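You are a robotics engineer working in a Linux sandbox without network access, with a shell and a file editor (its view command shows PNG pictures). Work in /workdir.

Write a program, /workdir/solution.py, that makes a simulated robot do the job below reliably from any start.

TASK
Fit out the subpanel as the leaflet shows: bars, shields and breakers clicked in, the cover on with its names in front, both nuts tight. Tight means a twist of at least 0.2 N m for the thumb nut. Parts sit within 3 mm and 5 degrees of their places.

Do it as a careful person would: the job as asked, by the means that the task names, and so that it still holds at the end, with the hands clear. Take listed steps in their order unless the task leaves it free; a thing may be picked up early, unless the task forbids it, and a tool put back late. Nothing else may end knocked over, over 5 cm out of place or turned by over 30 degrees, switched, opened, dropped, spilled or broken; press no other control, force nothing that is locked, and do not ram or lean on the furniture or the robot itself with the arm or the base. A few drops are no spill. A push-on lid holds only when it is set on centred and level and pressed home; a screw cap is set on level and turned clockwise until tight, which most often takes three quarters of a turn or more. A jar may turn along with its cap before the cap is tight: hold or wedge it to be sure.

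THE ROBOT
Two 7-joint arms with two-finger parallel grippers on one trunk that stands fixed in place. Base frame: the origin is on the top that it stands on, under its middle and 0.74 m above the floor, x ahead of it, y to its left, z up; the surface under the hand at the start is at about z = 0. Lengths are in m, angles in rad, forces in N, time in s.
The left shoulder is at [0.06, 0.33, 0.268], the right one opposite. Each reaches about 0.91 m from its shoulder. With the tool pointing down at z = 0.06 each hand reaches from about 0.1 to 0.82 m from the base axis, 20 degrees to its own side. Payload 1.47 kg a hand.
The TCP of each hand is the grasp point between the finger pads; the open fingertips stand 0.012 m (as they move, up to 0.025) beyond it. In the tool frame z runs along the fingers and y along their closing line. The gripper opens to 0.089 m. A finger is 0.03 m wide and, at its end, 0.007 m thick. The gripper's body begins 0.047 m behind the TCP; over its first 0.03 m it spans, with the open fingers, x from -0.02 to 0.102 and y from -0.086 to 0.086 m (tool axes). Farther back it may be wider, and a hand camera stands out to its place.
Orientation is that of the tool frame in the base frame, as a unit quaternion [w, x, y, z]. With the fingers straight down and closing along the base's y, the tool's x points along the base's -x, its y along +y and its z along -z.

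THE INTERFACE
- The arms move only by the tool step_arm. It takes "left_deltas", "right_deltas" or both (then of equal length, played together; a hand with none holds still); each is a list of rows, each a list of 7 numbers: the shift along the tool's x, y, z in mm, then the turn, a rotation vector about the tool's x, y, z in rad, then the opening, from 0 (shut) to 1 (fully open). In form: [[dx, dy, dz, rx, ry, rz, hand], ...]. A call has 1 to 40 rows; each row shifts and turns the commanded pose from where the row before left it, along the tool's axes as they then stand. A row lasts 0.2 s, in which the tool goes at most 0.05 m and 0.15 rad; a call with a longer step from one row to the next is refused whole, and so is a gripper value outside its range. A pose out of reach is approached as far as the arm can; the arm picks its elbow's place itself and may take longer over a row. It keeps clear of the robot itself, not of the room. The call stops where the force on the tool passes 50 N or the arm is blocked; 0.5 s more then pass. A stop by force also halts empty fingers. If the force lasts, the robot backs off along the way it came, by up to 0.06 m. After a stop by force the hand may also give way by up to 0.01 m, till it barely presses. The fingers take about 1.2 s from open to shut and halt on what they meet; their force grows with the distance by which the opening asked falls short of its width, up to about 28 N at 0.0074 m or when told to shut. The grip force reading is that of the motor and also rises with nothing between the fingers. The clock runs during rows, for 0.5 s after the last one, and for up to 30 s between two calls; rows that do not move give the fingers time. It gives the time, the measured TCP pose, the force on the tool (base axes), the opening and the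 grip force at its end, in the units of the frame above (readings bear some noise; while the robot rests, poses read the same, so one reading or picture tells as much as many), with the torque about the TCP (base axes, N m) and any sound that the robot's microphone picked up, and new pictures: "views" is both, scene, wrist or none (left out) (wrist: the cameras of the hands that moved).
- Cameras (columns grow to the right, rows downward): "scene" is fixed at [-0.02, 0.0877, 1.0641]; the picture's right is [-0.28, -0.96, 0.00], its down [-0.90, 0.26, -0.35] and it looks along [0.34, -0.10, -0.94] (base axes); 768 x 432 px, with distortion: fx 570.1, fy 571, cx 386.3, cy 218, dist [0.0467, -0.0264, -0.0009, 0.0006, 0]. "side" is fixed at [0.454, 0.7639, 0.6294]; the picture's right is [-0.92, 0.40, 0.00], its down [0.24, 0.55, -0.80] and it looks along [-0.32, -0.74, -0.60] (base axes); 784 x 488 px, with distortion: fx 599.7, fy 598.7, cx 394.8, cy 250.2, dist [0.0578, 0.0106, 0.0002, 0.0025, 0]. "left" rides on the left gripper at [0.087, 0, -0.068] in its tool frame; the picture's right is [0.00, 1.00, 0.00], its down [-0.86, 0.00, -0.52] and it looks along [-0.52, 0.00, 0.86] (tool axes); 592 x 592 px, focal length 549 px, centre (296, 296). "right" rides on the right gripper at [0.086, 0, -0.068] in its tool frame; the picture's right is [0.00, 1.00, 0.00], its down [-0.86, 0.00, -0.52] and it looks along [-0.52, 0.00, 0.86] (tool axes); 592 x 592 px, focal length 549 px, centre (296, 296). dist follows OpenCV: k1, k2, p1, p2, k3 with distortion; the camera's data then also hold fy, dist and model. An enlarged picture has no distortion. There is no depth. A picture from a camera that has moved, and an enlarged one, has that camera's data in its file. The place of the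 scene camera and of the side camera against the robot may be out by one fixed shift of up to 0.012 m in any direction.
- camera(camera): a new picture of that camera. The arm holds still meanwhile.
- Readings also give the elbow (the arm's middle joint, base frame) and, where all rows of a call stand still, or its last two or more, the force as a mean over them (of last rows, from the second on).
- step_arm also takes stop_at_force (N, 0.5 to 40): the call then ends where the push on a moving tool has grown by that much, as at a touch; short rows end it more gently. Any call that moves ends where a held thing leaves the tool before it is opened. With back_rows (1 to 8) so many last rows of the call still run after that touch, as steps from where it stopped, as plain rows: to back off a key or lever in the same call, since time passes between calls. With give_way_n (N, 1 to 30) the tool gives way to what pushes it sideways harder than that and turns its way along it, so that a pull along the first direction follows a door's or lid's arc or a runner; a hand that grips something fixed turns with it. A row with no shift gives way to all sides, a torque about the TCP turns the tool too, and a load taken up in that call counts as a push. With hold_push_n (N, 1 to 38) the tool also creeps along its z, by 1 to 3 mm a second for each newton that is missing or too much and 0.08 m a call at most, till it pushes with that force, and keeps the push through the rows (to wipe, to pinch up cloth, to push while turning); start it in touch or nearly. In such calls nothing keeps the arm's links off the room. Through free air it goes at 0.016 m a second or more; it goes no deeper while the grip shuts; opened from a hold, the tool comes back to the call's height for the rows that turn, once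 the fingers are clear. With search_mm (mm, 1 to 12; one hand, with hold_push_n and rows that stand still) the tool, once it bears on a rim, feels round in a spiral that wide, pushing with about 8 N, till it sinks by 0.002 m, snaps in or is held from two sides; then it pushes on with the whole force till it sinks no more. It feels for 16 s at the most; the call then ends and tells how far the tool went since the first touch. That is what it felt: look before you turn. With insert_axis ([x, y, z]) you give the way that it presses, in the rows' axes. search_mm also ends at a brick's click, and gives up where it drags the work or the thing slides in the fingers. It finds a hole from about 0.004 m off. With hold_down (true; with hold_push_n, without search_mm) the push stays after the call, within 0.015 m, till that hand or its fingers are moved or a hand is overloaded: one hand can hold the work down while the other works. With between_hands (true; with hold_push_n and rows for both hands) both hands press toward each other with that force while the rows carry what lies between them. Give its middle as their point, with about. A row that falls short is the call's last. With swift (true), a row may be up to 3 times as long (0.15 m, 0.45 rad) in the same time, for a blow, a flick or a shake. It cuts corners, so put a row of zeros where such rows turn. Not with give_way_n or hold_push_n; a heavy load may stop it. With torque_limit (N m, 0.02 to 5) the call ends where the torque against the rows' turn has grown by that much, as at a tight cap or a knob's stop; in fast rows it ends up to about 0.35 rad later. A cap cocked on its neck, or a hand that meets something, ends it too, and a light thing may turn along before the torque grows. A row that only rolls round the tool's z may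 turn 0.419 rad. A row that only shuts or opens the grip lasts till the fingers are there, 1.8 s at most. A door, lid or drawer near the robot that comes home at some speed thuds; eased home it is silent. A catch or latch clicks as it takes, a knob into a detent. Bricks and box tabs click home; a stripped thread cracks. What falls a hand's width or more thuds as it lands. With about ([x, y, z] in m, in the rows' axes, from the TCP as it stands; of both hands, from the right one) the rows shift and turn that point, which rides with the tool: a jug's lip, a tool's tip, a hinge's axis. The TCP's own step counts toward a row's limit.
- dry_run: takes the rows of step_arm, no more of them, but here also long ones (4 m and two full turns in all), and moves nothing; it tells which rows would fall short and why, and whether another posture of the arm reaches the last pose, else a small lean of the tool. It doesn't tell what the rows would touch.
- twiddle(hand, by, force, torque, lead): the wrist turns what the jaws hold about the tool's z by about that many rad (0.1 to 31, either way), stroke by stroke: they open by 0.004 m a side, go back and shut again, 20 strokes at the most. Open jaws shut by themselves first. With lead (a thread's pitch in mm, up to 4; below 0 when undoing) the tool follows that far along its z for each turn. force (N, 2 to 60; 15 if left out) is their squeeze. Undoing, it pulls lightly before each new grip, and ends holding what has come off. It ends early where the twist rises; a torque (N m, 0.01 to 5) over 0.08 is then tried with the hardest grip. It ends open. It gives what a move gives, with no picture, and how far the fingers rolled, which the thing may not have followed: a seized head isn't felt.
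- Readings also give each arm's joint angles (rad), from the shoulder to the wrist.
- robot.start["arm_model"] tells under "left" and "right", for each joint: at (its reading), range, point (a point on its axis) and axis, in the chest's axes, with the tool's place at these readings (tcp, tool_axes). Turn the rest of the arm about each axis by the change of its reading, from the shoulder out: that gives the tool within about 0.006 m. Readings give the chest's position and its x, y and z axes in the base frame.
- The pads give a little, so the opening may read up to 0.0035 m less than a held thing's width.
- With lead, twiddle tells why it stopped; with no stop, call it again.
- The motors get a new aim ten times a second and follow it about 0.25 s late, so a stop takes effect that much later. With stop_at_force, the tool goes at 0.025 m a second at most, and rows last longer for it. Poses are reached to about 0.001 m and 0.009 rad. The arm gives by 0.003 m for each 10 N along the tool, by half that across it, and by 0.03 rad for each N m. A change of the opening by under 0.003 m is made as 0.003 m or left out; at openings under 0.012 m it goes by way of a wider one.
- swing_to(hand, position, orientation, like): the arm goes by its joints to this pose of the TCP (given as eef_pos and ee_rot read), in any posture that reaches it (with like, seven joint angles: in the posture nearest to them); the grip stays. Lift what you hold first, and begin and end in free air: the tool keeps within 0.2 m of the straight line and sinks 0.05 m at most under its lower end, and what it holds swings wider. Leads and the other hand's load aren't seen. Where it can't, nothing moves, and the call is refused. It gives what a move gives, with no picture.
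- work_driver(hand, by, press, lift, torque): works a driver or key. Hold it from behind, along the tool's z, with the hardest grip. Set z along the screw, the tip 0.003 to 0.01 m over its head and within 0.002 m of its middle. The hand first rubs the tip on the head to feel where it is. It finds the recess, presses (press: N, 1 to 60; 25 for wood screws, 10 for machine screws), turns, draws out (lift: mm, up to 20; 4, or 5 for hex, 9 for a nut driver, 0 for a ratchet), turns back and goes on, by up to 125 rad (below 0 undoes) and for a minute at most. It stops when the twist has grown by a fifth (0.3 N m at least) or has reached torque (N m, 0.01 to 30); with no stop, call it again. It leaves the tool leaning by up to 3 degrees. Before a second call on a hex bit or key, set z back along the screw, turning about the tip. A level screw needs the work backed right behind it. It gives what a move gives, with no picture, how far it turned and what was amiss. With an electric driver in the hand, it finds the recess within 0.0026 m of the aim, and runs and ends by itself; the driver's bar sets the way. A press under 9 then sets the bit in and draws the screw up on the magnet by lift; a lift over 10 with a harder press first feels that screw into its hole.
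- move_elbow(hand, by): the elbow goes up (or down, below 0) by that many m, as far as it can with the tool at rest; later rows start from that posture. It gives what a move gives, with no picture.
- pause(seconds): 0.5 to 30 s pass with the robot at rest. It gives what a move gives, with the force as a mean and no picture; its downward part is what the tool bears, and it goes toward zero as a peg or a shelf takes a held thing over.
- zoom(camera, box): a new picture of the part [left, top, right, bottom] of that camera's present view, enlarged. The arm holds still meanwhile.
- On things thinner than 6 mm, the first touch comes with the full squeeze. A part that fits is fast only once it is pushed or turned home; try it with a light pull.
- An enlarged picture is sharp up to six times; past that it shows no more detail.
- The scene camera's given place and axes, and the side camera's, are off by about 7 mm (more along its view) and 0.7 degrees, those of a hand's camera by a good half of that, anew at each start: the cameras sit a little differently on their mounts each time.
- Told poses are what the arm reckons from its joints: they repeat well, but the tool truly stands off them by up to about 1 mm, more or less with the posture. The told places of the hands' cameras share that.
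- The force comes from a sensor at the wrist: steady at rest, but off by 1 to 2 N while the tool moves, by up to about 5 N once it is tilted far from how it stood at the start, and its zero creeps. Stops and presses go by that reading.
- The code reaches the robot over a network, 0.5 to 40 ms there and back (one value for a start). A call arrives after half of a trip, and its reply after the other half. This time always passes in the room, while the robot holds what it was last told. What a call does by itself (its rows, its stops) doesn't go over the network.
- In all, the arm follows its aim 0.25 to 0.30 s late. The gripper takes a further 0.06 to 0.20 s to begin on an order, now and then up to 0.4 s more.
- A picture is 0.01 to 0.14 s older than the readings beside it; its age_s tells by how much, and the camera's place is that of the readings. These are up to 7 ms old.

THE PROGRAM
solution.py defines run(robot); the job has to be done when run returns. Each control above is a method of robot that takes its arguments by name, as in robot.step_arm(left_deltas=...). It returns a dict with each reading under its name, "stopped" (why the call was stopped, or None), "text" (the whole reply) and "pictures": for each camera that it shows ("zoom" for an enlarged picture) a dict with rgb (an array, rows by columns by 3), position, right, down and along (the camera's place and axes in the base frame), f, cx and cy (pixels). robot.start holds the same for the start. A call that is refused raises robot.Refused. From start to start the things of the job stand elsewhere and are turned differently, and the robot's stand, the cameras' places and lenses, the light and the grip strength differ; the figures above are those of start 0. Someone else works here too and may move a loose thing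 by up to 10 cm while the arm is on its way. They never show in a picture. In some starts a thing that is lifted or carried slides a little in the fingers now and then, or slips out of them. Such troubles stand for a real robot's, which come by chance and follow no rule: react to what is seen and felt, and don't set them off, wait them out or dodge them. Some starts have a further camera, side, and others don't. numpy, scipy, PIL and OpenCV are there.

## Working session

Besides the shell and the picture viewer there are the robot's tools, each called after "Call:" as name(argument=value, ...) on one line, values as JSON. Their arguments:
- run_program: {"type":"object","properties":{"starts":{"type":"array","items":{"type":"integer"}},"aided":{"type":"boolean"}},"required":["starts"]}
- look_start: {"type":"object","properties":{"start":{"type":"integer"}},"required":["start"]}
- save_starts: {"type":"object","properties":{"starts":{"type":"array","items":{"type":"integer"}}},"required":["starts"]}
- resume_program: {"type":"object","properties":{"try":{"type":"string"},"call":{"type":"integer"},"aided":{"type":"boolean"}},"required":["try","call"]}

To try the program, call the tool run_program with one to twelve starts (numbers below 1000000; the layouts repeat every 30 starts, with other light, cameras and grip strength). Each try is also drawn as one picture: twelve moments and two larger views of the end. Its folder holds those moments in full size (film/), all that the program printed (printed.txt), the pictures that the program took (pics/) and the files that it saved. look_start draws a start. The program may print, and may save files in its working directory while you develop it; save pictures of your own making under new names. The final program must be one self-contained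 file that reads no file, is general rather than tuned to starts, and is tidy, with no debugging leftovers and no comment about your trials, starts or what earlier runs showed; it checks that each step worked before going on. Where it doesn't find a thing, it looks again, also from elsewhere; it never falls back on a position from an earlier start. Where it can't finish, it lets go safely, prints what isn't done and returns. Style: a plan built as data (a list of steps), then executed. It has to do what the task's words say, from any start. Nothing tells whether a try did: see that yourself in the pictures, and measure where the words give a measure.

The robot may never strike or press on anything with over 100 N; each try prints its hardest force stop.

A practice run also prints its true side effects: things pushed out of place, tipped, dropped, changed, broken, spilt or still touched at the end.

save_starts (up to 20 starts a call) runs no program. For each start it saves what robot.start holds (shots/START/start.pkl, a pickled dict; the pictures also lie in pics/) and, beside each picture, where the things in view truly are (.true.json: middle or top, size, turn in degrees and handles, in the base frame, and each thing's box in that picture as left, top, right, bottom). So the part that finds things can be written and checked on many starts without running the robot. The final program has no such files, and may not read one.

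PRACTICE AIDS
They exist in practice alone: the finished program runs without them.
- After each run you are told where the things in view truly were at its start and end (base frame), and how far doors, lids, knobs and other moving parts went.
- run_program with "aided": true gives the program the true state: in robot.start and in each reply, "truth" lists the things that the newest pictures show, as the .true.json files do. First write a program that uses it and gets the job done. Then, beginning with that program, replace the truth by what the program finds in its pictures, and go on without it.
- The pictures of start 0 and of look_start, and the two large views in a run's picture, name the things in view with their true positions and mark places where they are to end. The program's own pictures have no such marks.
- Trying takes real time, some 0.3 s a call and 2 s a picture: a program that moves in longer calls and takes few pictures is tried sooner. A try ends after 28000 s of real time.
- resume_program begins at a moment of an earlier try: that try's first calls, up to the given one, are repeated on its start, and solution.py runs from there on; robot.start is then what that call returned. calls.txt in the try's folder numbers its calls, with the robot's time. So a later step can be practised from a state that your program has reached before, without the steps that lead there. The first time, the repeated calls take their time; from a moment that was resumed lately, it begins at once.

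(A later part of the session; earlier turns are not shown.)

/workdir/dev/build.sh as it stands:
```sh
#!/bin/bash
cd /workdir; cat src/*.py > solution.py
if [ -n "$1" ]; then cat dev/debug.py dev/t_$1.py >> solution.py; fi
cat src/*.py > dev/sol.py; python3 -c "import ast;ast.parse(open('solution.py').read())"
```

```bash
cd /workdir && cat src/g_job.py src/e_bench.py
```

```text
# ---------------------------------------------------------------- fitting

SEATED, PITCH, STROKE, TIGHT = 3.2, 1.0, 2.4, 0.3
PRESSES = (13.0, 22.0, 29.0, 35.0, 41.0)


class Fitter(Handler):
    """Fits the parts into the box."""

    def seat_of(self, step):
        return self.bench.box.pose @ step.seat

    def resting(self, step):
        """The part that already lies loose in the step's seat, if there is one."""
        for thing, twin in itertools.product(self.bench.all(step.kind), step.kind.twins):
            off = step_between(self.seat_of(step) @ twin, thing.pose)
            if (not self.bench.held(thing) and norm(off[:2]) < 3
                    and off[2] < step.proud + 4 and norm(off[3:]) < 0.15):
                return thing
        return None

    def aim(self, arm, step):
        """The tool pose that puts the load into its seat, as near to the present one as can be."""
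        return min((self.seat_of(step) @ twin @ arm.grip.tool for twin in step.kind.twins),
                   key=lambda tool: norm(step_between(arm.pose, tool)[3:]))

    def lower(self, step):
        """Brings a part into its seat and keeps hold of it."""
        arm = self.fetch(step.kind, self.seat_of(step))
        thing = arm.load
        goal = self.bench.best_tool(arm, thing, arm.grip, self.seat_of(step))[1]
        self.park(self.bench.other(arm))
        self.aimed, thing.seat = (arm, goal), self.seat_of(step)
        if step.kind is COVER:
            aside = 2 * (self.seat_of(step) - goal)[:2, 3]
            self.travel(arm, shift(*aside, 130) @ goal)
        else:
            self.travel(arm, shift(z=STANDOFF) @ goal)
        view = arm.look()
        self.gauge(arm, view)
        self.sight_box(view)
        if np.isinf(self.seat_cost(arm, thing, arm.grip, self.seat_of(step))):
            raise Trouble(f"the {thing.kind.name} sits askew in the fingers")
        goal, aside = self.aim(arm, step), step.aside * self.bench.box.pose[:2, 0]
        arm.clicked = False
        self.move(arm, shift(*aside, STANDOFF - 5) @ goal, stride=20)
        self.move(arm, shift(*aside, step.depth + 6) @ goal, shift(z=step.depth + 3) @ goal,
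                  stride=4, stop_at_force=8)
        arm.move(shift(z=step.depth + 2) @ goal, shift(z=step.proud - 1) @ goal,
                 stride=0.7, stop_at_force=5)
        self.check(arm)
        if (arm.pose - goal)[2, 3] > step.proud + SEATED:
            arm.feel_in()
            self.check(arm)
        if (arm.pose - goal)[2, 3] > step.proud + SEATED:
            raise Trouble(f"the {thing.kind.name} does not go into its seat")
        return arm

    def poke(self, thing, step):
        """Presses a part home with the tips of the shut fingers."""
        thing.pose = self.seat_of(step)
        cost, tool, arm = min(((*self.bench.best_tool(arm, thing, poke, thing.pose), arm)
                               for arm in self.arms for poke in thing.kind.pokes),
                              key=lambda way: way[0] + norm(way[2].pose[:3, 3] - thing.middle) / 200)
        if np.isinf(cost):
            raise Trouble(f"no finger reaches the {thing.kind.name}")
        arm.clicked = False
        if not self.touch(arm, tool):
            thing.lost = True
            raise Trouble(f"the {thing.kind.name} is not in its seat")
        arm.press(PRESSES)
        self.rise(arm, arm.pose[2, 3] + STANDOFF)
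        return arm

    def holds(self, thing):
        """Tries with a light pull whether a part is fast; one that is not stays in the hand."""
        cost, tool, arm, grip = min(((*self.bench.best_tool(arm, thing, grip, thing.pose), arm, grip)
                                     for arm in self.arms for grip in thing.kind.grips),
                                    key=lambda way: way[0] + way[3].penalty)
        if np.isinf(cost):
            raise Trouble(f"no grip reaches the {thing.kind.name}")
        self.park(self.bench.other(arm))
        self.take(arm, thing, grip, tool)
        held_back = arm.move(shift(z=4) @ arm.pose, stride=0.2, stop_at_force=3.5)
        self.check(arm)
        if held_back:
            self.let_go(arm)
        return bool(held_back)

    def click_in(self, step):
        thing, arm = self.resting(step), None
        if thing is None:
            arm = self.lower(step)
            thing = arm.load
            arm.press(PRESSES if arm.grip.firm else PRESSES[:1])
            thing.pose = self.seat_of(step)
            self.let_go(arm)
        if arm is None or not arm.clicked:
            arm = self.poke(thing, step)
        if not arm.clicked and not self.holds(thing):
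            raise Trouble(f"the {thing.kind.name} did not click in")
        return thing

    def lay_on(self, step):
        if self.resting(step) is None:
            arm = self.lower(step)
            cover = arm.load
            self.let_go(arm)
            view = next(self.observe(arm, cover.middle, 330, 25, (0, 90, -90)))
            self.sight(view, cover, slack(2, 2, 1, 1))
        if self.resting(step) is None:
            raise Trouble("the cover does not lie on the box")
        return self.resting(step)

    def screw_on(self, step):
        nut = self.resting(step)
        if nut is None:
            arm = self.lower(step)
            nut = arm.load
            self.let_go(arm)
        grip, home = NUT.grips[0], self.seat_of(step)
        ways = [turn(Z * share * STROKE) for share in (-0.6, -0.3, 0.3, 0.6)] + APPROACH
        cost, tool, arm = min(((*self.bench.best_tool(arm, nut, grip, nut.pose, ways), arm)
                               for arm in self.arms),
                              key=lambda way: way[0] + norm(way[2].pose[:3, 3] - nut.middle) / 1000)
        if np.isinf(cost):
            raise Trouble("no hand has room to turn the nut")
        self.park(self.bench.other(arm))
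        self.take(arm, nut, grip, shift(z=1.5) @ tool)
        arm.load = None
        arm.open_to(grip.width + GAP)
        self.run_down(arm, grip.width)
        for _ in range(4):
            stopped = arm.call(self.robot.twiddle, hand=arm.side, by=STROKE / 2, lead=PITCH,
                               torque=TIGHT)
            if stopped:
                break
        nut.pose = arm.pose @ inverse(arm.grip.tool)
        self.move(arm, shift(z=STANDOFF) @ arm.pose, stride=20)
        self.sight(arm.look(), nut, slack(0.5, 2, 0.5, 1))
        if "rose" not in str(stopped) or (nut.pose - home)[2, 3] > 0.7 * step.proud:
            raise Trouble("the nut is not tight")
        return nut

    def run_down(self, arm, width):
        """Turns a nut stroke by stroke, to either side of the hand's heading, till it bears."""
        def stroke(angle, opening, lead=0.0):
            count, hand = int(abs(angle) / 0.4) + 1, opening / FULL_OPENING
            row = [0, 0, lead / count, 0, 0, angle / count, hand]
            return [[0, 0, 0, 0, 0, 0, hand]] + count * [row]

        middle, lead = arm.pose, PITCH * STROKE / (2 * np.pi)
        strokes = 2 * (stroke(STROKE, 0, lead) + stroke(-STROKE, width + GAP))
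        arm.play(stroke(-STROKE / 2, width + GAP))
        for _ in range(12):
            arm.move(middle @ turn(Z * -STROKE / 2))
            if arm.play(strokes, torque_limit=0.12):
                break
            middle = shift(z=-2 * lead) @ middle
        arm.play(stroke(float(turn_of(inverse(arm.pose) @ middle)[2]), width + GAP))

    def recover(self):
        """Gets the hands into free air, looks at where the trouble was and finds what is lost."""
        if all(arm.load for arm in self.arms):
            self.let_go(self.arms[0])
        for arm in self.arms:
            if not arm.load and arm.grip and arm.asked == 0:
                arm.open_to(arm.opening + GAP)
            self.rise(arm, 170)
        if self.aimed:
            arm, tool = self.aimed
            arm.setbacks.append(tool)
            self.hunt(self.bench.lost[0].middle if self.bench.lost else tool[:3, 3])

    def attempt(self, title, action, attempts=8):
        """Does something, trying again after trouble."""
        for attempt in range(attempts):
            try:
                if attempt:
                    self.recover()
                return action()
            except Trouble as trouble:
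                print(f"{title}: {trouble}")
        raise Trouble(f"{title} failed {attempts} times")

    def carry_out(self, step):
        part = self.attempt(step.title, lambda: step.action(self, step))
        self.bench.things.remove(part)
        self.bench.box.attach(part, step.seat)

    def clear_hands(self):
        """Puts down whatever is held and takes the hands away."""
        for arm in sorted(self.arms, key=lambda arm: bool(arm.load)):
            try:
                self.rise(arm, 170)
                if arm.load:
                    self.set_down(arm)
                self.park(arm)
            except Trouble as trouble:
                print(f"While clearing the {arm.side} hand: {trouble}")


# ---------------------------------------------------------------- the job

Step = namedtuple("Step", "title action kind seat depth proud aside", defaults=(0.0, 0.0))


def make_plan(breakers):
    """The leaflet's steps.

    A seat is a part's final pose in the box's frame. The part enters it over depth, may rest
    proud of it until it is pressed or turned, and comes down aside of its neighbour.
    """
    plan = [Step(f"{kind.name} in the {colour} socket", Fitter.click_in, kind,
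                 shift(*SOCKETS[colour], SOCKET_FLOOR), depth=5)
            for kind, colour in ((NEUTRAL_BAR, "white"), (GROUND_BAR, "green"))]
    plan += [Step(f"shield on lug {i}", Fitter.click_in, SHIELD, shift(*at, LUG_FOOT),
                  depth=13, proud=4)
             for i, at in enumerate(LUGS, 1)]
    plan += [Step(f"{kind.name} in slot {i}", Fitter.click_in, kind,
                  shift(x, 0, SLOT_FLOOR) @ turn(Z * np.pi / 2), depth=5, aside=1.5)
             for i, (kind, x) in enumerate(zip(breakers, SLOTS), 1)]
    plan += [Step("cover on", Fitter.lay_on, COVER, shift(z=RIM), depth=18)]
    plan += [Step(f"nut {i} tight", Fitter.screw_on, NUT, shift(*at, RIM + PLATE), depth=13, proud=6)
             for i, at in enumerate(STUDS, 1)]
    return plan


def run(robot):
    fitter, plan = Fitter(robot), None
    try:
        plan = make_plan(fitter.attempt("survey", fitter.survey, 3))
        while plan:
            fitter.carry_out(plan[0])
            plan.pop(0)
        print("The subpanel is fitted out.")
    except Trouble as trouble:
        print(f"Stopping: {trouble}.")
        print("Not done:", "; ".join(step.title for step in plan) if plan else "the whole job")
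    finally:
        fitter.clear_hands()
# ---------------------------------------------------------------- the bench

GAP, STANDOFF = 7.0, 70.0
POSSIBLE, LIKELY, SURE = 0.35, 0.58, 0.75
APPROACH = [shift(z=-back) for back in (0, 20, 45, STANDOFF)]
SHOULDER_SHAPE = Shape([disc(240, -50, 60, "white")], 7.0)
# Behind the table stand a wall, with fittings that jut out over it, and shelves.
BACK_FENCE = lattice(590, range(-900, 900, 20), range(170, 700, 20))


class Thing:
    """A thing on the bench; the pose of a lost one is where it was last known to be.

    While it is over its seat, it may fall into that, where it hardly stands out.
    """

    def __init__(self, kind, pose, lost=False):
        self.kind, self.pose, self.lost = kind, pose, lost
        self.seat, self.drags = None, 0

    @property
    def shape(self):
        return self.kind.shape

    @property
    def points(self):
        return apply(self.pose, self.shape.skin)

    @property
    def middle(self):
        return apply(self.pose, self.shape.middle)

    def attach(self, part, seat):
        """Makes a fitted part one with this thing."""
        prisms = self.shape.prisms + [prism.moved(seat) for prism in part.shape.prisms]
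        self.kind = self.kind._replace(shape=Shape(prisms, self.shape.spacing))


def hand_height(tools, opening):
    """The height of the hand's lowest point at one or more tool poses."""
    return (tools[..., 2, :3] @ hand_shape(round(opening)).skin.T).min(-1) + tools[..., 2, 3]


def hand_clearance(tool, opening, points, floor=-np.inf):
    """The room round the hand; the farther from the fingertips, the more is kept in reserve."""
    hand = hand_shape(round(opening))
    near, distances = hand.near(tool, points, 25)
    heights = hand.skin @ tool[2, :3] + tool[2, 3] - floor
    behind = np.minimum(np.r_[near[:, 2], hand.skin[:, 2]], 0)
    return min((np.r_[distances, heights] + 0.06 * behind).min(), 25)


def crowding(tool, width, points, floor=-np.inf, ways=APPROACH):
    """The cost of the room to grip or let go at a tool pose and to move these ways from it."""
    room = hand_clearance(tool, width, points, floor)
    for way in ways:
        if room > 0.7:
            room = min(room, hand_clearance(tool @ way, width + GAP * (width > 0), points, floor))
    return 2 / room if room > 0.7 else np.inf


def easiest(arm, tools, width, points, floor, ways=APPROACH):
    """The cost and the index of the best of some tool poses; the cost is infinite if none does."""
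    tools = np.array(tools)
    chosen, best = np.flatnonzero(tools[:, 2, 2] < -0.3), (np.inf, 0)
    if len(chosen):
        stops = tools[chosen], tools[chosen] @ ways[-1], shift(z=STANDOFF) @ tools[chosen]
        strains = arm.chain.solve(np.concatenate(stops))[1].reshape(len(stops), -1).max(0)
        other_shoulder = arm.chain.shoulder[:2] * (1, -1)
        strains += 3 * ramp(norm(tools[chosen, :2, 3] - other_shoulder, axis=1), 220, 140)
        for setback in arm.setbacks:
            strains += 1.5 * (np.abs((tools[chosen] - setback) @ shift(100, 100, 100)[:, 3]).max(1) < 30)
        for strain, i in sorted(zip(strains, chosen)):
            if strain + 0.3 < best[0]:
                best = min(best, (strain + crowding(tools[i], width, points, floor, ways), i))
    return best


class Bench:
    """Where everything is, as far as it is known."""

    def __init__(self, arms):
        self.arms, self.things, self.views = arms, [], []
        posts = [disc(110, 0, 40, "black"), disc(70, 0, 600, "black"),
                 block(120, 60, 0, 130, "black", 50)]
        for arm in arms:
            x, y, height = arm.chain.shoulder
            posts += [disc(148, 0, 45, "white", x, y), disc(136, 45, 90, "white", x, y),
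                      disc(120, 90, height + 60, "white", x, y)]
        self.posts = Shape(posts, 5.0), np.eye(4)
        self.fixtures = np.vstack([self.posts[0].skin, BACK_FENCE])

    def all(self, kind):
        return [thing for thing in self.things if thing.kind.name == kind.name]

    @property
    def box(self):
        return self.all(BOX)[0]

    @property
    def lost(self):
        return [thing for thing in self.things if thing.lost]

    def other(self, arm):
        return self.arms[arm is self.arms[0]]

    def held(self, thing):
        return any(arm.load is thing for arm in self.arms)

    def note(self, thing, pose):
        """Notes where a thing was seen, and so how it sits in a hand that holds it."""
        thing.pose = pose
        for arm in self.arms:
            if arm.load is thing:
                arm.grip = arm.grip._replace(tool=inverse(pose) @ arm.pose)

    def solids(self, *without):
        return [(thing.shape, thing.pose) for thing in self.things
                if not thing.lost and thing not in without]

    def points(self, arm, *without):
        """Points on all that an arm has to keep clear of, but for the other hand."""
        return np.vstack([self.fixtures, SHOULDER_SHAPE.skin + self.other(arm).chain.shoulder]
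                         + [apply(pose, shape.skin) for shape, pose in self.solids(*without)])

    def best_tool(self, arm, thing, grip, pose, ways=APPROACH):
        """The cost and the tool pose of the easiest way to hold a thing at a pose with a grip."""
        tools = [pose @ twin @ grip.tool for twin in thing.kind.twins]
        if min(tool[2, 2] for tool in tools) > -0.3:
            return np.inf, None
        floor = min(apply(pose, thing.shape.skin)[:, 2].min(), BOARD)
        cost, index = easiest(arm, tools, grip.width, self.points(arm, thing), floor, ways)
        return cost, tools[index]

    def open_grips(self, arm, thing):
        """The spare grips that have the most room on a thing as it lies."""
        points = self.points(arm, thing)
        points = points[norm(points - thing.middle, axis=1) < 200]
        floor, own, found = min(thing.points[:, 2].min(), BOARD), thing.points, []
        for grip in spare_grips(thing.kind):
            tools = [thing.pose @ twin @ grip.tool for twin in thing.kind.twins]
            tools = [tool for tool in tools if tool[2, 2] < -0.5]
            if tools and hand_clearance(tools[0], grip.width + GAP, own) > 0:
                cost = min(crowding(tool, grip.width, points, floor) for tool in tools)
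                found.append((cost + grip.penalty + 2 * tools[0][2, 2], grip))
        return [grip for cost, grip in sorted(found, key=first)[:40] if np.isfinite(cost)]

    def in_box(self, thing):
        place = apply(inverse(self.box.pose), thing.middle)
        return (np.abs(place[:2]) < BOX_SHAPE.high[:2] + 5).all()

    def room_along(self, arm, tools, points):
        """The least room round the hand and its load at each of these tool poses."""
        floor = 100 if self.lost else BOARD
        for tool in tools:
            room = hand_clearance(tool, arm.opening, points, floor)
            if arm.load:
                pose = tool @ inverse(arm.grip.tool)
                room = min(arm.load.shape.near(pose, points, 25)[1].min(initial=room),
                           apply(pose, arm.load.shape.skin)[:, 2].min() - floor)
            yield room

    def sighting(self, views, kind, spot=None):
        """The best match in some views for a thing of this kind that is not a known one."""
        best = Sighting(0.0, None)
        for seen in sightings(views, kind, [*self.solids(), self.posts], spot):
            best = max(best, seen, key=first)
            if best.certainty > SURE:
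                break
        return best

    def verify(self, views):
        """Counts things as lost that are missing from the views."""
        for thing in self.things:
            screens = [*self.solids(thing), self.posts]
            if (not thing.lost and not self.held(thing) and thing.kind is not LEAFLET
                    and min(view.shows(thing.shape, thing.pose, screens) for view in views) > 0.6):
                match = examine(views, thing.kind, thing.pose, slack(1, 1, 0.2, 1), screens)
                thing.lost = not present(match) or thing is self.box and match.support < 0.6

    def free_spots(self, arm, thing):
        """Places on bare, even wood with room for a thing, the handiest first."""
        spots = lattice(range(180, 500, 20), range(-660, 660, 20), 0)
        room = cKDTree(self.points(arm, thing)[:, :2]).query(spots[:, :2])[0] - thing.shape.radius
        reach = norm((spots - arm.chain.shoulder)[:, :2], axis=1)
        costs = (norm(spots - thing.middle, axis=1) + 600 * ramp(room, 110, 15)
                 + 300 * ramp(reach, 280, 220))
        patch = lattice(*[np.linspace(-1, 1, 15)] * 2, 0)
        patch = patch[norm(patch, axis=1) < 1] * (thing.shape.radius + 8)
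        given = []
        for i in np.argsort(costs):
            if room[i] < 15 or not 220 < reach[i] < 640 or any(norm(spots[i] - old) < 50
                                                               for old in given):
                continue
            for view in self.views:
                if view.sees(spots[i] + patch).all():
                    pixels = view.project(spots[i] + patch)
                    dim, bright = np.percentile(view.sample("value", pixels), (3, 97))
                    if dim > 0.8 * bright and view.sample("foreign", pixels).mean() < 0.15:
                        given.append(spots[i])
                        yield spots[i]
                        break
```

```bash
cd /workdir && cat src/a_geometry.py src/b_shapes.py
```

```text
"""Fits out the subpanel: bars, shields, breakers, cover and thumb nuts.

Every thing has a solid model that is matched to the pictures of the hand cameras. Lengths
are in mm and angles in rad; a pose is a 4 x 4 matrix, in the base frame unless said otherwise.
"""
import contextlib
import copy
import functools
import itertools
import operator
from collections import namedtuple

import cv2
import numpy as np
from scipy.ndimage import gaussian_filter1d, maximum_filter1d
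from scipy.spatial import cKDTree
from scipy.spatial.distance import cdist
from scipy.spatial.transform import Rotation


class Trouble(Exception):
    """A step did not work out."""


class NoWay(Trouble):
    """A hand cannot get to a pose."""


# ---------------------------------------------------------------- geometry

X, Y, Z = np.eye(3)
DEG = np.pi / 180
DOWN = np.diag([-1.0, 1.0, -1.0, 1.0])
norm = np.linalg.norm
inverse = np.linalg.inv
first = operator.itemgetter(0)


def shift(x=0.0, y=0.0, z=0.0):
    pose = np.eye(4)
    pose[:3, 3] = x, y, z
    return pose


def turn(vector):
    pose = np.eye(4)
    pose[:3, :3] = cv2.Rodrigues(np.array(vector, float))[0]
    return pose


def turn_of(pose):
    return Rotation.from_matrix(pose[..., :3, :3]).as_rotvec()


def apply(pose, points):
    return np.asarray(points, float) @ pose[:3, :3].T + pose[:3, 3]


def nudged(pose, step):
    """The pose shifted by step[:3] and turned about its own origin by step[3:]."""
    origin = pose[:3, 3]
    return shift(*(origin + step[:3])) @ turn(step[3:6]) @ shift(*-origin) @ pose


def step_between(start, goal):
    """The step with which nudged takes start to goal."""
    return np.r_[goal[:3, 3] - start[:3, 3], turn_of(goal @ inverse(start))]


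def unit(vectors):
    return vectors / (norm(vectors, axis=-1, keepdims=True) + 1e-12)


def swing(start, goal):
    """The shortest turn, as a vector, that takes one direction to another."""
    axis = np.cross(start, goal)
    return unit(axis) * np.arctan2(norm(axis), start @ goal)


def wrap(angle):
    return (angle + np.pi) % (2 * np.pi) - np.pi


def ramp(value, zero, one):
    return np.clip((value - zero) / (one - zero), 0, 1)


def lattice(*axes):
    """All combinations of the values along the axes, one to a row."""
    return np.stack(np.meshgrid(*axes), -1).reshape(-1, len(axes)).astype(float)


def spread(low, high, spacing):
    """The middles of equal cells between low and high."""
    count = max(1, int(round((high - low) / spacing)))
    return low + (np.arange(count) + 0.5) * (high - low) / count


# ---------------------------------------------------------------- solid models

class Prism:
    """A convex outline in x and y, drawn out from low to high in z."""

    def __init__(self, outline, low, high, colour, smooth=False):
        self.outline = np.array(outline, float)
        self.low, self.high, self.colour, self.smooth = low, high, colour, smooth
        self.sides = np.roll(self.outline, -1, axis=0) - self.outline
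        outward = unit(np.c_[self.sides[:, 1], -self.sides[:, 0], np.zeros(len(self.sides))])
        self.normals = np.vstack([outward, Z, -Z])
        self.offsets = np.r_[(outward[:, :2] * self.outline).sum(1), high, -low]

    def moved(self, pose):
        """The prism at an upright pose."""
        return Prism(self.outline @ pose[:2, :2].T + pose[:2, 3], self.low + pose[2, 3],
                     self.high + pose[2, 3], self.colour, self.smooth)

    def distance(self, points):
        return (self.normals @ points.T - self.offsets[:, None]).max(0)

    def entry(self, origin, rays, grow=0.0):
        """How far along each ray the prism begins; infinite where the ray misses it."""
        rate = self.normals @ rays.T + 1e-12
        reach = (self.offsets + grow - self.normals @ origin)[:, None] / rate
        near = np.where(rate < 0, reach, 0).max(0)
        far = np.where(rate > 0, reach, np.inf).min(0)
        return np.where((0 < near) & (near < far), near, np.inf)

    def edges(self, spacing):
        """Rows of: point, direction, the normals of both faces, and 1 on a smooth flank."""
        thin = self.high - self.low < 1
        levels = [(self.high, Z), (self.low, -Z)]
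        if thin:
            del levels[int(self.low >= 0)]
        flanks = self.normals[:-2]
        for i, (corner, side) in enumerate(zip(self.outline, self.sides)):
            for share, (z, cap) in itertools.product(spread(0, 1, spacing / norm(side)), levels):
                yield np.r_[corner + share * side, z, unit(side), 0, flanks[i], cap, 0]
            for z in [] if thin else spread(self.low, self.high, spacing):
                yield np.r_[corner, z, Z, flanks[i], flanks[i - 1], self.smooth]

    def skin(self, spacing):
        """Points all over the surface."""
        rim = np.vstack([corner + np.outer(np.arange(0, 1, spacing / norm(side)), side)
                         for corner, side in zip(self.outline, self.sides)])
        (x0, y0), (x1, y1) = self.outline.min(0), self.outline.max(0)
        caps = lattice(spread(x0, x1, spacing), spread(y0, y1, spacing), (self.low, self.high))
        levels = np.linspace(self.low, self.high, int((self.high - self.low) / spacing) + 2)
        return np.vstack([caps[self.distance(caps) < 1e-6]]
                         + [np.c_[rim, np.full(len(rim), z)] for z in levels])


def block(length, width, low, high, colour, x=0.0, y=0.0):
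    corners = np.array([(-1, -1), (1, -1), (1, 1), (-1, 1)]) * (length / 2, width / 2)
    return Prism(corners + (x, y), low, high, colour)


def disc(diameter, low, high, colour, x=0.0, y=0.0, corners=24):
    angles = np.arange(corners) * 2 * np.pi / corners
    outline = np.c_[np.cos(angles), np.sin(angles)] * diameter / 2 / np.cos(np.pi / corners)
    return Prism(outline + (x, y), low, high, colour, smooth=True)


def frame(outer, inner, low, high, colour, x=0.0, y=0.0):
    """Four walls round a rectangular opening."""
    end, side = (outer[0] - inner[0]) / 2, (outer[1] - inner[1]) / 2
    return [wall for sign in (-1, 1) for wall in (
        block(outer[0], side, low, high, colour, x, y + sign * (inner[1] + side) / 2),
        block(end, inner[1], low, high, colour, x + sign * (inner[0] + end) / 2, y))]


class Shape:
    """A rigid thing made of prisms."""

    def __init__(self, prisms, spacing=2.0):
        self.prisms, self.spacing = prisms, spacing
        self.colours = np.array([prism.colour for prism in prisms] + [""])
        self.skin = np.vstack([prism.skin(2 * spacing) for prism in prisms
                               if prism.high - prism.low >= 1])
        self.low, self.high = self.skin.min(0), self.skin.max(0)
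        self.middle = (self.low + self.high) / 2
        self.radius = norm(self.skin - self.middle, axis=1).max()

    def edges(self):
        return np.vstack([self._open_edges(prism) for prism in self.prisms])

    def patches(self):
        """Equal bits of the surface, seen from six sides: points, normals and colours."""
        found = []
        for normal in (X, Y, Z, -X, -Y, -Z):
            steps = [spread(low, high, self.radius / 7) if not along else low
                     for low, high, along in zip(self.low, self.high, normal)]
            origin = self.middle + 1e5 * normal
            rays = lattice(*steps) - origin
            found += [(origin + ray * reach, normal, self.colours[i]) for ray, reach, i
                      in zip(rays, *self.cast(np.eye(4), origin, rays)) if i >= 0]
        return [np.array(column) for column in zip(*found)]

    def _colour_at(self, points):
        index = np.full(len(points), -1)
        for i, prism in enumerate(self.prisms):
            index[prism.distance(points) < 0] = i
        return self.colours[index]

    def _open_edges(self, prism):
        """The prism's edges but for those that are buried or flush with a like colour."""
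        edges = np.array(list(prism.edges(self.spacing)))
        points, first, second = edges[:, :3], 0.2 * edges[:, 6:9], 0.2 * edges[:, 9:12]
        over, past_first, past_second = (self._colour_at(points + offset) for offset in
                                         (first + second, first - second, second - first))
        buried = (past_first != "") & (past_second != "")
        flush = (over == "") & ((past_first == prism.colour) | (past_second == prism.colour))
        bevelled = (past_first == "") & (past_second == "") & (prism.high - prism.low >= 1)
        edges[bevelled, :3] -= 0.7 * (first + second)[bevelled]
        return edges[~buried & ~flush]

    def near(self, pose, points, limit):
        """The points within about limit of the shape, in its frame, and their distances."""
        points = apply(inverse(pose), points)
        for axis in range(3):
            along = points[:, axis]
            points = points[(along > self.low[axis] - limit) & (along < self.high[axis] + limit)]
        return points, np.min([prism.distance(points) for prism in self.prisms], axis=0)

    def cast(self, pose, origin, rays, grow=0.0):
        """For each ray, how far along it the shape is met, and which prism (-1 for none)."""
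        origin, rays = apply(inverse(pose), origin), rays @ pose[:3, :3]
        entries = np.array([prism.entry(origin, rays, grow) for prism in self.prisms])
        reach = entries.min(0)
        return reach, np.where(np.isfinite(reach), entries.argmin(0), -1)


SLOTS = [(i - 3.5) * 25.4 for i in range(8)]
SOCKETS = {"white": (-66.0, -61.2), "green": (36.0, -61.2)}
LUGS = [(-35.0, 60.0), (35.0, 60.0)]
STUDS = [(-103.0, 64.0), (103.0, -64.0)]
FLOOR, SLOT_FLOOR, SOCKET_FLOOR, LUG_FOOT, RIM, STUD_TOP = 6.0, 14.0, 22.0, 22.0, 56.0, 72.0
PLATE, BOARD = 3.0, 9.0
TOP_VIEW, TOP_VIEW_SCALE = (135.6, -104.8), 0.394

BOX_SHAPE = Shape(
    [block(245, 175, 0, FLOOR, "grey"), *frame((245, 175), (239, 169), FLOOR, RIM, "grey"),
     block(207.2, 79.2, FLOOR, SLOT_FLOOR, "black"),
     *frame((206, 78.4), (200, 71.4), SLOT_FLOOR, 19, "black")]
    + [block(3.2, 71.4, SLOT_FLOOR, 19, "black", x + 12.7) for x in SLOTS[:-1]]
    + [block(14.1, 21.1, SLOT_FLOOR, SLOT_FLOOR + 0.3, "copper", x, 22.4) for x in SLOTS]
    + [prism for colour, at in SOCKETS.items() for prism in (
        block(80, 19, FLOOR, SOCKET_FLOOR, colour, *at),
        *frame((80, 19), (71, 12), SOCKET_FLOOR, 27, colour, *at))]
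    + [prism for x, y in LUGS for prism in (block(25, 33.5, FLOOR, LUG_FOOT, "black", x, 57),
                                            disc(14, LUG_FOOT, 35, "metal", x, y))]
    + [prism for at in STUDS for prism in (disc(10.8, FLOOR, RIM, "metal", *at),
                                           disc(6, RIM, STUD_TOP, "metal", *at))], 3.0)
COVER_SHAPE = Shape(
    [*frame((245, 175), (205, 48.4), 0, PLATE, "grey"),
     block(203, 14, PLATE, PLATE + 0.1, "white", 0, -35),
     block(60, 16, PLATE, PLATE + 0.1, "yellow", 75, 60)]
    + [block(50, 8, PLATE, 23, "black", 0, y) for y in (-60, 60)]
    + [disc(8.4, PLATE, PLATE + 0.1, "black", *at) for at in STUDS], 3.0)
SHIELD_SHAPE = Shape([disc(22.6, 0, 18, "yellow"), disc(18.2, 19.9, 20, "yellow"),
                      disc(14.6, -0.1, 0, "bore")], 1.5)
NUT_SHAPE = Shape([disc(26, 5, 16, "black"), disc(16, 0, 5, "black"), disc(10, -0.05, 0, "brass"),
                   disc(10, 16, 16.05, "brass"), disc(5.6, -0.1, 0, "black"),
                   disc(5.6, 16, 16.1, "black")], 1.5)
LEAFLET_SHAPE = Shape(
    [block(420, 300, -4, 0, "paper"), block(96.4, 68, 0, 0.1, "ink", *TOP_VIEW)]
    + [block(0.7, 262, 0, 0.1, "ink", (i - 1.5) * 134.5, -12) for i in range(4)]
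    + [block(403.5, 0.7, 0, 0.1, "ink", 0, i * 87.3 - 143) for i in range(4)], 5.0)


def bar_shape(colour):
    heads = "green" if colour == "green" else "metal"
    return Shape([block(70, 11, 0, 12, colour), block(66, 8, 12, 21, "metal")]
                 + [disc(5.8, 21, 21.9, heads, (i - 3.5) * 8, corners=12) for i in range(8)])


def breaker_shape(colour):
    return Shape([block(70, 21, 0, 6, "black"), block(76, 25, 6, 21.6, "black"),
                  block(76, 25, 21.6, 40, colour), block(46, 24, 40, 52, colour),
                  block(20, 13, 52, 52.1, "black", 8.7), block(7.6, 11, 52, 60, "black", 7.7),
                  disc(8, 40, 40.9, "metal", -31)])


FULL_OPENING = 88.9
OPEN_FINGERS = Shape([block(30, 7.6, -28, 11, "black", 0, sign * (FULL_OPENING + 7.6) / 2)
                      for sign in (-1, 1)], 1.0)


def tip_reach(opening):
    """How far the fingertips stand beyond the TCP; they swing on links 55 mm long."""
    return np.sqrt(55.0 ** 2 - (opening / 2 - 9) ** 2) - 30.0


@functools.lru_cache(maxsize=None)
def hand_shape(opening):
    """The gripper with its camera, in the tool frame; the two pads come first."""
    half, tip = opening / 2, tip_reach(opening)
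    knuckle = 56 + 0.62 * half
    finger = [(32, half, half + 7.5, tip - 40, tip), (16, half, half + 13, tip - 40, tip - 9),
              (30, half + 3, half + 17, tip - 52, tip - 38),
              (24, half + 3, half + 27, tip - 62, tip - 46),
              (24, half + 3, half + 35, tip - 72, tip - 54), (13, 40, knuckle, -90, tip - 64)]
    return Shape([block(width, outer - inner, low, high, "black", 0, sign * (inner + outer) / 2)
                  for width, inner, outer, low, high in finger for sign in (-1, 1)]
                 + [block(56, 98, -90, -47, "white"), block(72, 96, -150, -90, "white"),
                    disc(80, -290, -150, "white", corners=12), block(26, 34, -120, -82, "black", -42),
                    block(50, 12, -122, -86, "black", 55), block(36, 28, -97, -64, "black", 88)],
                 4.0)
```

```bash
cd /workdir && dev/build.sh full && wc -l solution.py && cat dev/lg.sh
```

```text
2127 solution.py
#!/bin/bash
# events of a run
for d in /workdir/runs/$1*; do echo "##### $d"; sed -n '/^survey/,$p' $d/log.txt | grep -E "${2:-DROP|!!|seen|lost|missing|Error|  File}" | sed 's/ the commanded.*//; s/the force on the tool changed by as much as was asked/touch/; s/  */ /g; s/breaker/br/g' | cut -c1-${3:-150}; done
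```

Call:
run_program(starts=[27,29,23,24], aided=true)

```text
start 27: the program ran to its end; ended at 1186 s after 545 calls; force stops 0; side effects: none; picture: runs/032_start27/film.png
truly, at the start (base frame, m): subpanel box middle [0.315, 0.111, 0.036], turned 26.0 degrees; panel cover middle [0.326, 0.406, 0.037], turned -87.0 degrees; neutral bar middle [0.184, 0.344, 0.02], turned -87.0 degrees; ground bar middle [0.185, 0.472, 0.015], turned 143.0 degrees; lug shield middle [0.199, -0.094, 0.019], turned -86.0 degrees; lug shield middle [0.207, -0.163, 0.019], turned -80.0 degrees; thirty amp breaker middle [0.398, -0.139, 0.039], turned -86.0 degrees; twenty amp breaker middle [0.29, -0.209, 0.039], turned -86.0 degrees; fifteen amp breaker middle [0.407, -0.262, 0.039], turned -86.0 degrees; fifteen amp breaker middle [0.281, -0.085, 0.039], turned -86.0 degrees; twenty amp breaker middle [0.393, -0.077, 0.039], turned -86.0 degrees; thirty amp breaker middle [0.285, -0.147, 0.039], turned -86.0 degrees; twenty amp breaker middle [0.402, -0.2, 0.039], turned -86.0 degrees; fifteen amp breaker middle [0.294, -0.27, 0.039], turned -86.0 degrees; thumb nut middle [0.208, -0.213, 0.017], turned -86.0 degrees; thumb nut middle [0.212, -0.273, 0.017], turned -86.0 degrees
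truly, at the end (base frame, m): subpanel box middle [0.314, 0.109, 0.036], turned 27.0 degrees; panel cover middle [0.315, 0.108, 0.068], turned 27.0 degrees; lug shield middle [0.318, 0.178, 0.032], turned -58.0 degrees; lug shield middle [0.256, 0.146, 0.032], turned -76.0 degrees; thirty amp breaker middle [0.348, 0.126, 0.044], turned 27.0 degrees; twenty amp breaker middle [0.258, 0.08, 0.044], turned 27.0 degrees; fifteen amp breaker middle [0.393, 0.149, 0.044], turned 27.0 degrees; fifteen amp breaker middle [0.281, 0.091, 0.044], turned 27.0 degrees; twenty amp breaker middle [0.371, 0.138, 0.044], turned 27.0 degrees; thirty amp breaker middle [0.235, 0.068, 0.044], turned 27.0 degrees; twenty amp breaker middle [0.326, 0.115, 0.044], turned 27.0 degrees; fifteen amp breaker middle [0.303, 0.103, 0.044], turned 27.0 degrees; thumb nut middle [0.194, 0.118, 0.067], turned -52.0 degrees; thumb nut middle [0.435, 0.099, 0.067], turned -17.0 degrees; panel cover board middle [0.281, 0.404, 0.013], turned -87.0 degrees; orange plug middle [0.504, 0.563, 0.016], turned -139.0 degrees
15 A breaker in slot 3: the 15 A breaker is not in the fingers
15 A breaker in slot 8: the 15 A breaker is not in the fingers
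cover on: the cover does not go into its seat
The subpanel is fitted out.

start 29: the program ran to its end; ended at 1392 s after 662 calls; force stops 0; side effects: none; picture: runs/032_start29/film.png
truly, at the start (base frame, m): subpanel box middle [0.34, 0.034, 0.036], turned 3.0 degrees; panel cover middle [0.345, 0.303, 0.037], turned -87.0 degrees; neutral bar middle [0.213, 0.222, 0.015], turned -51.0 degrees; ground bar middle [0.198, 0.351, 0.02], turned -87.0 degrees; lug shield middle [0.22, -0.189, 0.019], turned -96.0 degrees; lug shield middle [0.229, -0.235, 0.019], turned 31.0 degrees; thirty amp breaker middle [0.407, -0.269, 0.039], turned -96.0 degrees; twenty amp breaker middle [0.288, -0.318, 0.039], turned -96.0 degrees; fifteen amp breaker middle [0.394, -0.392, 0.039], turned -96.0 degrees; fifteen amp breaker middle [0.302, -0.195, 0.039], turned -96.0 degrees; twenty amp breaker middle [0.407, -0.192, 0.021], turned 108.0 degrees; thirty amp breaker middle [0.295, -0.256, 0.039], turned -96.0 degrees; twenty amp breaker middle [0.401, -0.33, 0.039], turned -96.0 degrees; fifteen amp breaker middle [0.281, -0.38, 0.039], turned -96.0 degrees; thumb nut middle [0.207, -0.308, 0.017], turned -96.0 degrees; thumb nut middle [0.2, -0.368, 0.017], turned -96.0 degrees
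truly, at the end (base frame, m): subpanel box middle [0.336, 0.039, 0.036], turned 6.0 degrees; panel cover middle [0.337, 0.04, 0.068], turned 6.0 degrees; neutral bar middle [0.277, -0.028, 0.033], turned -174.0 degrees; ground bar middle [0.378, -0.018, 0.033], turned 6.0 degrees; lug shield middle [0.365, 0.103, 0.032], turned -59.0 degrees; lug shield middle [0.295, 0.096, 0.032], turned 136.0 degrees; thirty amp breaker middle [0.374, 0.043, 0.044], turned 6.0 degrees; twenty amp breaker middle [0.349, 0.041, 0.044], turned 5.0 degrees; fifteen amp breaker middle [0.324, 0.038, 0.044], turned 6.0 degrees; fifteen amp breaker middle [0.298, 0.036, 0.044], turned 6.0 degrees; twenty amp breaker middle [0.4, 0.046, 0.044], turned 5.0 degrees; thirty amp breaker middle [0.248, 0.031, 0.044], turned 5.0 degrees; twenty amp breaker middle [0.273, 0.033, 0.044], turned 5.0 degrees; fifteen amp breaker middle [0.425, 0.048, 0.044], turned 6.0 degrees; thumb nut middle [0.227, 0.093, 0.067], turned -129.0 degrees; thumb nut middle [0.445, -0.014, 0.067], turned -17.0 degrees
shield on lug 1: the lug shield is not in the fingers
cover on: the cover does not go into its seat
cover on: the cover does not go into its seat
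cover on: the cover is not in the fingers
The subpanel is fitted out.

start 23: the program ran to its end; ended at 996 s after 471 calls; force stops 0; side effects: none; picture: runs/032_start23/film.png
truly, at the start (base frame, m): subpanel box middle [0.315, 0.02, 0.036], turned -83.0 degrees; panel cover middle [0.356, 0.308, 0.037], turned -87.0 degrees; neutral bar middle [0.195, 0.252, 0.015], turned 47.0 degrees; ground bar middle [0.208, 0.355, 0.02], turned -87.0 degrees; lug shield middle [0.212, -0.207, 0.019], turned -86.0 degrees; lug shield middle [0.216, -0.267, 0.019], turned -86.0 degrees; thirty amp breaker middle [0.411, -0.253, 0.039], turned -86.0 degrees; twenty amp breaker middle [0.302, -0.322, 0.039], turned -86.0 degrees; fifteen amp breaker middle [0.419, -0.377, 0.039], turned -86.0 degrees; fifteen amp breaker middle [0.294, -0.199, 0.039], turned -86.0 degrees; twenty amp breaker middle [0.406, -0.191, 0.039], turned -86.0 degrees; thirty amp breaker middle [0.298, -0.261, 0.039], turned -86.0 degrees; twenty amp breaker middle [0.415, -0.315, 0.039], turned -86.0 degrees; fifteen amp breaker middle [0.306, -0.384, 0.039], turned -86.0 degrees; thumb nut middle [0.22, -0.327, 0.017], turned -86.0 degrees; thumb nut middle [0.226, -0.404, 0.017], turned 5.0 degrees
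truly, at the end (base frame, m): subpanel box middle [0.315, 0.02, 0.036], turned -83.0 degrees; panel cover middle [0.315, 0.02, 0.068], turned -84.0 degrees; neutral bar middle [0.246, 0.079, 0.033], turned -83.0 degrees; ground bar middle [0.258, -0.023, 0.033], turned 97.0 degrees; lug shield middle [0.37, 0.062, 0.032], turned -110.0 degrees; lug shield middle [0.378, -0.008, 0.032], turned -104.0 degrees; thirty amp breaker middle [0.319, -0.018, 0.044], turned -83.0 degrees; twenty amp breaker middle [0.322, -0.043, 0.044], turned -83.0 degrees; fifteen amp breaker middle [0.325, -0.068, 0.044], turned -83.0 degrees; fifteen amp breaker middle [0.31, 0.058, 0.044], turned -83.0 degrees; twenty amp breaker middle [0.307, 0.083, 0.044], turned -84.0 degrees; thirty amp breaker middle [0.304, 0.108, 0.044], turned -83.0 degrees; twenty amp breaker middle [0.316, 0.007, 0.044], turned -83.0 degrees; fifteen amp breaker middle [0.313, 0.033, 0.044], turned -83.0 degrees; thumb nut middle [0.263, -0.09, 0.067], turned -9.0 degrees; thumb nut middle [0.366, 0.13, 0.067], turned 61.0 degrees
The subpanel is fitted out.

start 24: the program ran to its end; ended at 1152 s after 528 calls; force stops 0; side effects: none; picture: runs/032_start24/film.png
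truly, at the start (base frame, m): subpanel box middle [0.314, 0.026, 0.036], turned -86.0 degrees; panel cover middle [0.343, 0.296, 0.037], turned -90.0 degrees; neutral bar middle [0.198, 0.242, 0.02], turned -90.0 degrees; ground bar middle [0.192, 0.366, 0.015], turned 50.0 degrees; lug shield middle [0.218, -0.215, 0.019], turned -86.0 degrees; lug shield middle [0.23, -0.29, 0.019], turned 171.0 degrees; thirty amp breaker middle [0.417, -0.26, 0.039], turned -86.0 degrees; twenty amp breaker middle [0.308, -0.33, 0.039], turned -86.0 degrees; fifteen amp breaker middle [0.425, -0.384, 0.039], turned -86.0 degrees; fifteen amp breaker middle [0.292, -0.216, 0.021], turned -82.0 degrees; twenty amp breaker middle [0.412, -0.198, 0.039], turned -86.0 degrees; thirty amp breaker middle [0.304, -0.268, 0.039], turned -86.0 degrees; twenty amp breaker middle [0.421, -0.322, 0.039], turned -86.0 degrees; fifteen amp breaker middle [0.33, -0.4, 0.021], turned -55.0 degrees; thumb nut middle [0.222, -0.344, 0.017], turned -108.0 degrees; thumb nut middle [0.231, -0.394, 0.017], turned -86.0 degrees
truly, at the end (base frame, m): subpanel box middle [0.314, 0.026, 0.036], turned -86.0 degrees; panel cover middle [0.314, 0.027, 0.068], turned -86.0 degrees; neutral bar middle [0.248, 0.087, 0.033], turned -86.0 degrees; ground bar middle [0.256, -0.015, 0.033], turned -86.0 degrees; lug shield middle [0.371, 0.065, 0.032], turned 44.0 degrees; lug shield middle [0.377, -0.005, 0.032], turned 169.0 degrees; thirty amp breaker middle [0.317, -0.012, 0.044], turned -85.0 degrees; twenty amp breaker middle [0.315, 0.013, 0.044], turned -86.0 degrees; fifteen amp breaker middle [0.321, -0.063, 0.044], turned -85.0 degrees; fifteen amp breaker middle [0.311, 0.064, 0.044],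 turned -86.0 degrees; twenty amp breaker middle [0.309, 0.089, 0.044], turned -86.0 degrees; thirty amp breaker middle [0.308, 0.114, 0.044], turned -86.0 degrees; twenty amp breaker middle [0.319, -0.038, 0.044], turned -85.0 degrees; fifteen amp breaker middle [0.313, 0.038, 0.044], turned -86.0 degrees; thumb nut middle [0.258, -0.082, 0.067], turned -80.0 degrees; thumb nut middle [0.37, 0.133, 0.067], turned -20.0 degrees
The subpanel is fitted out.
```

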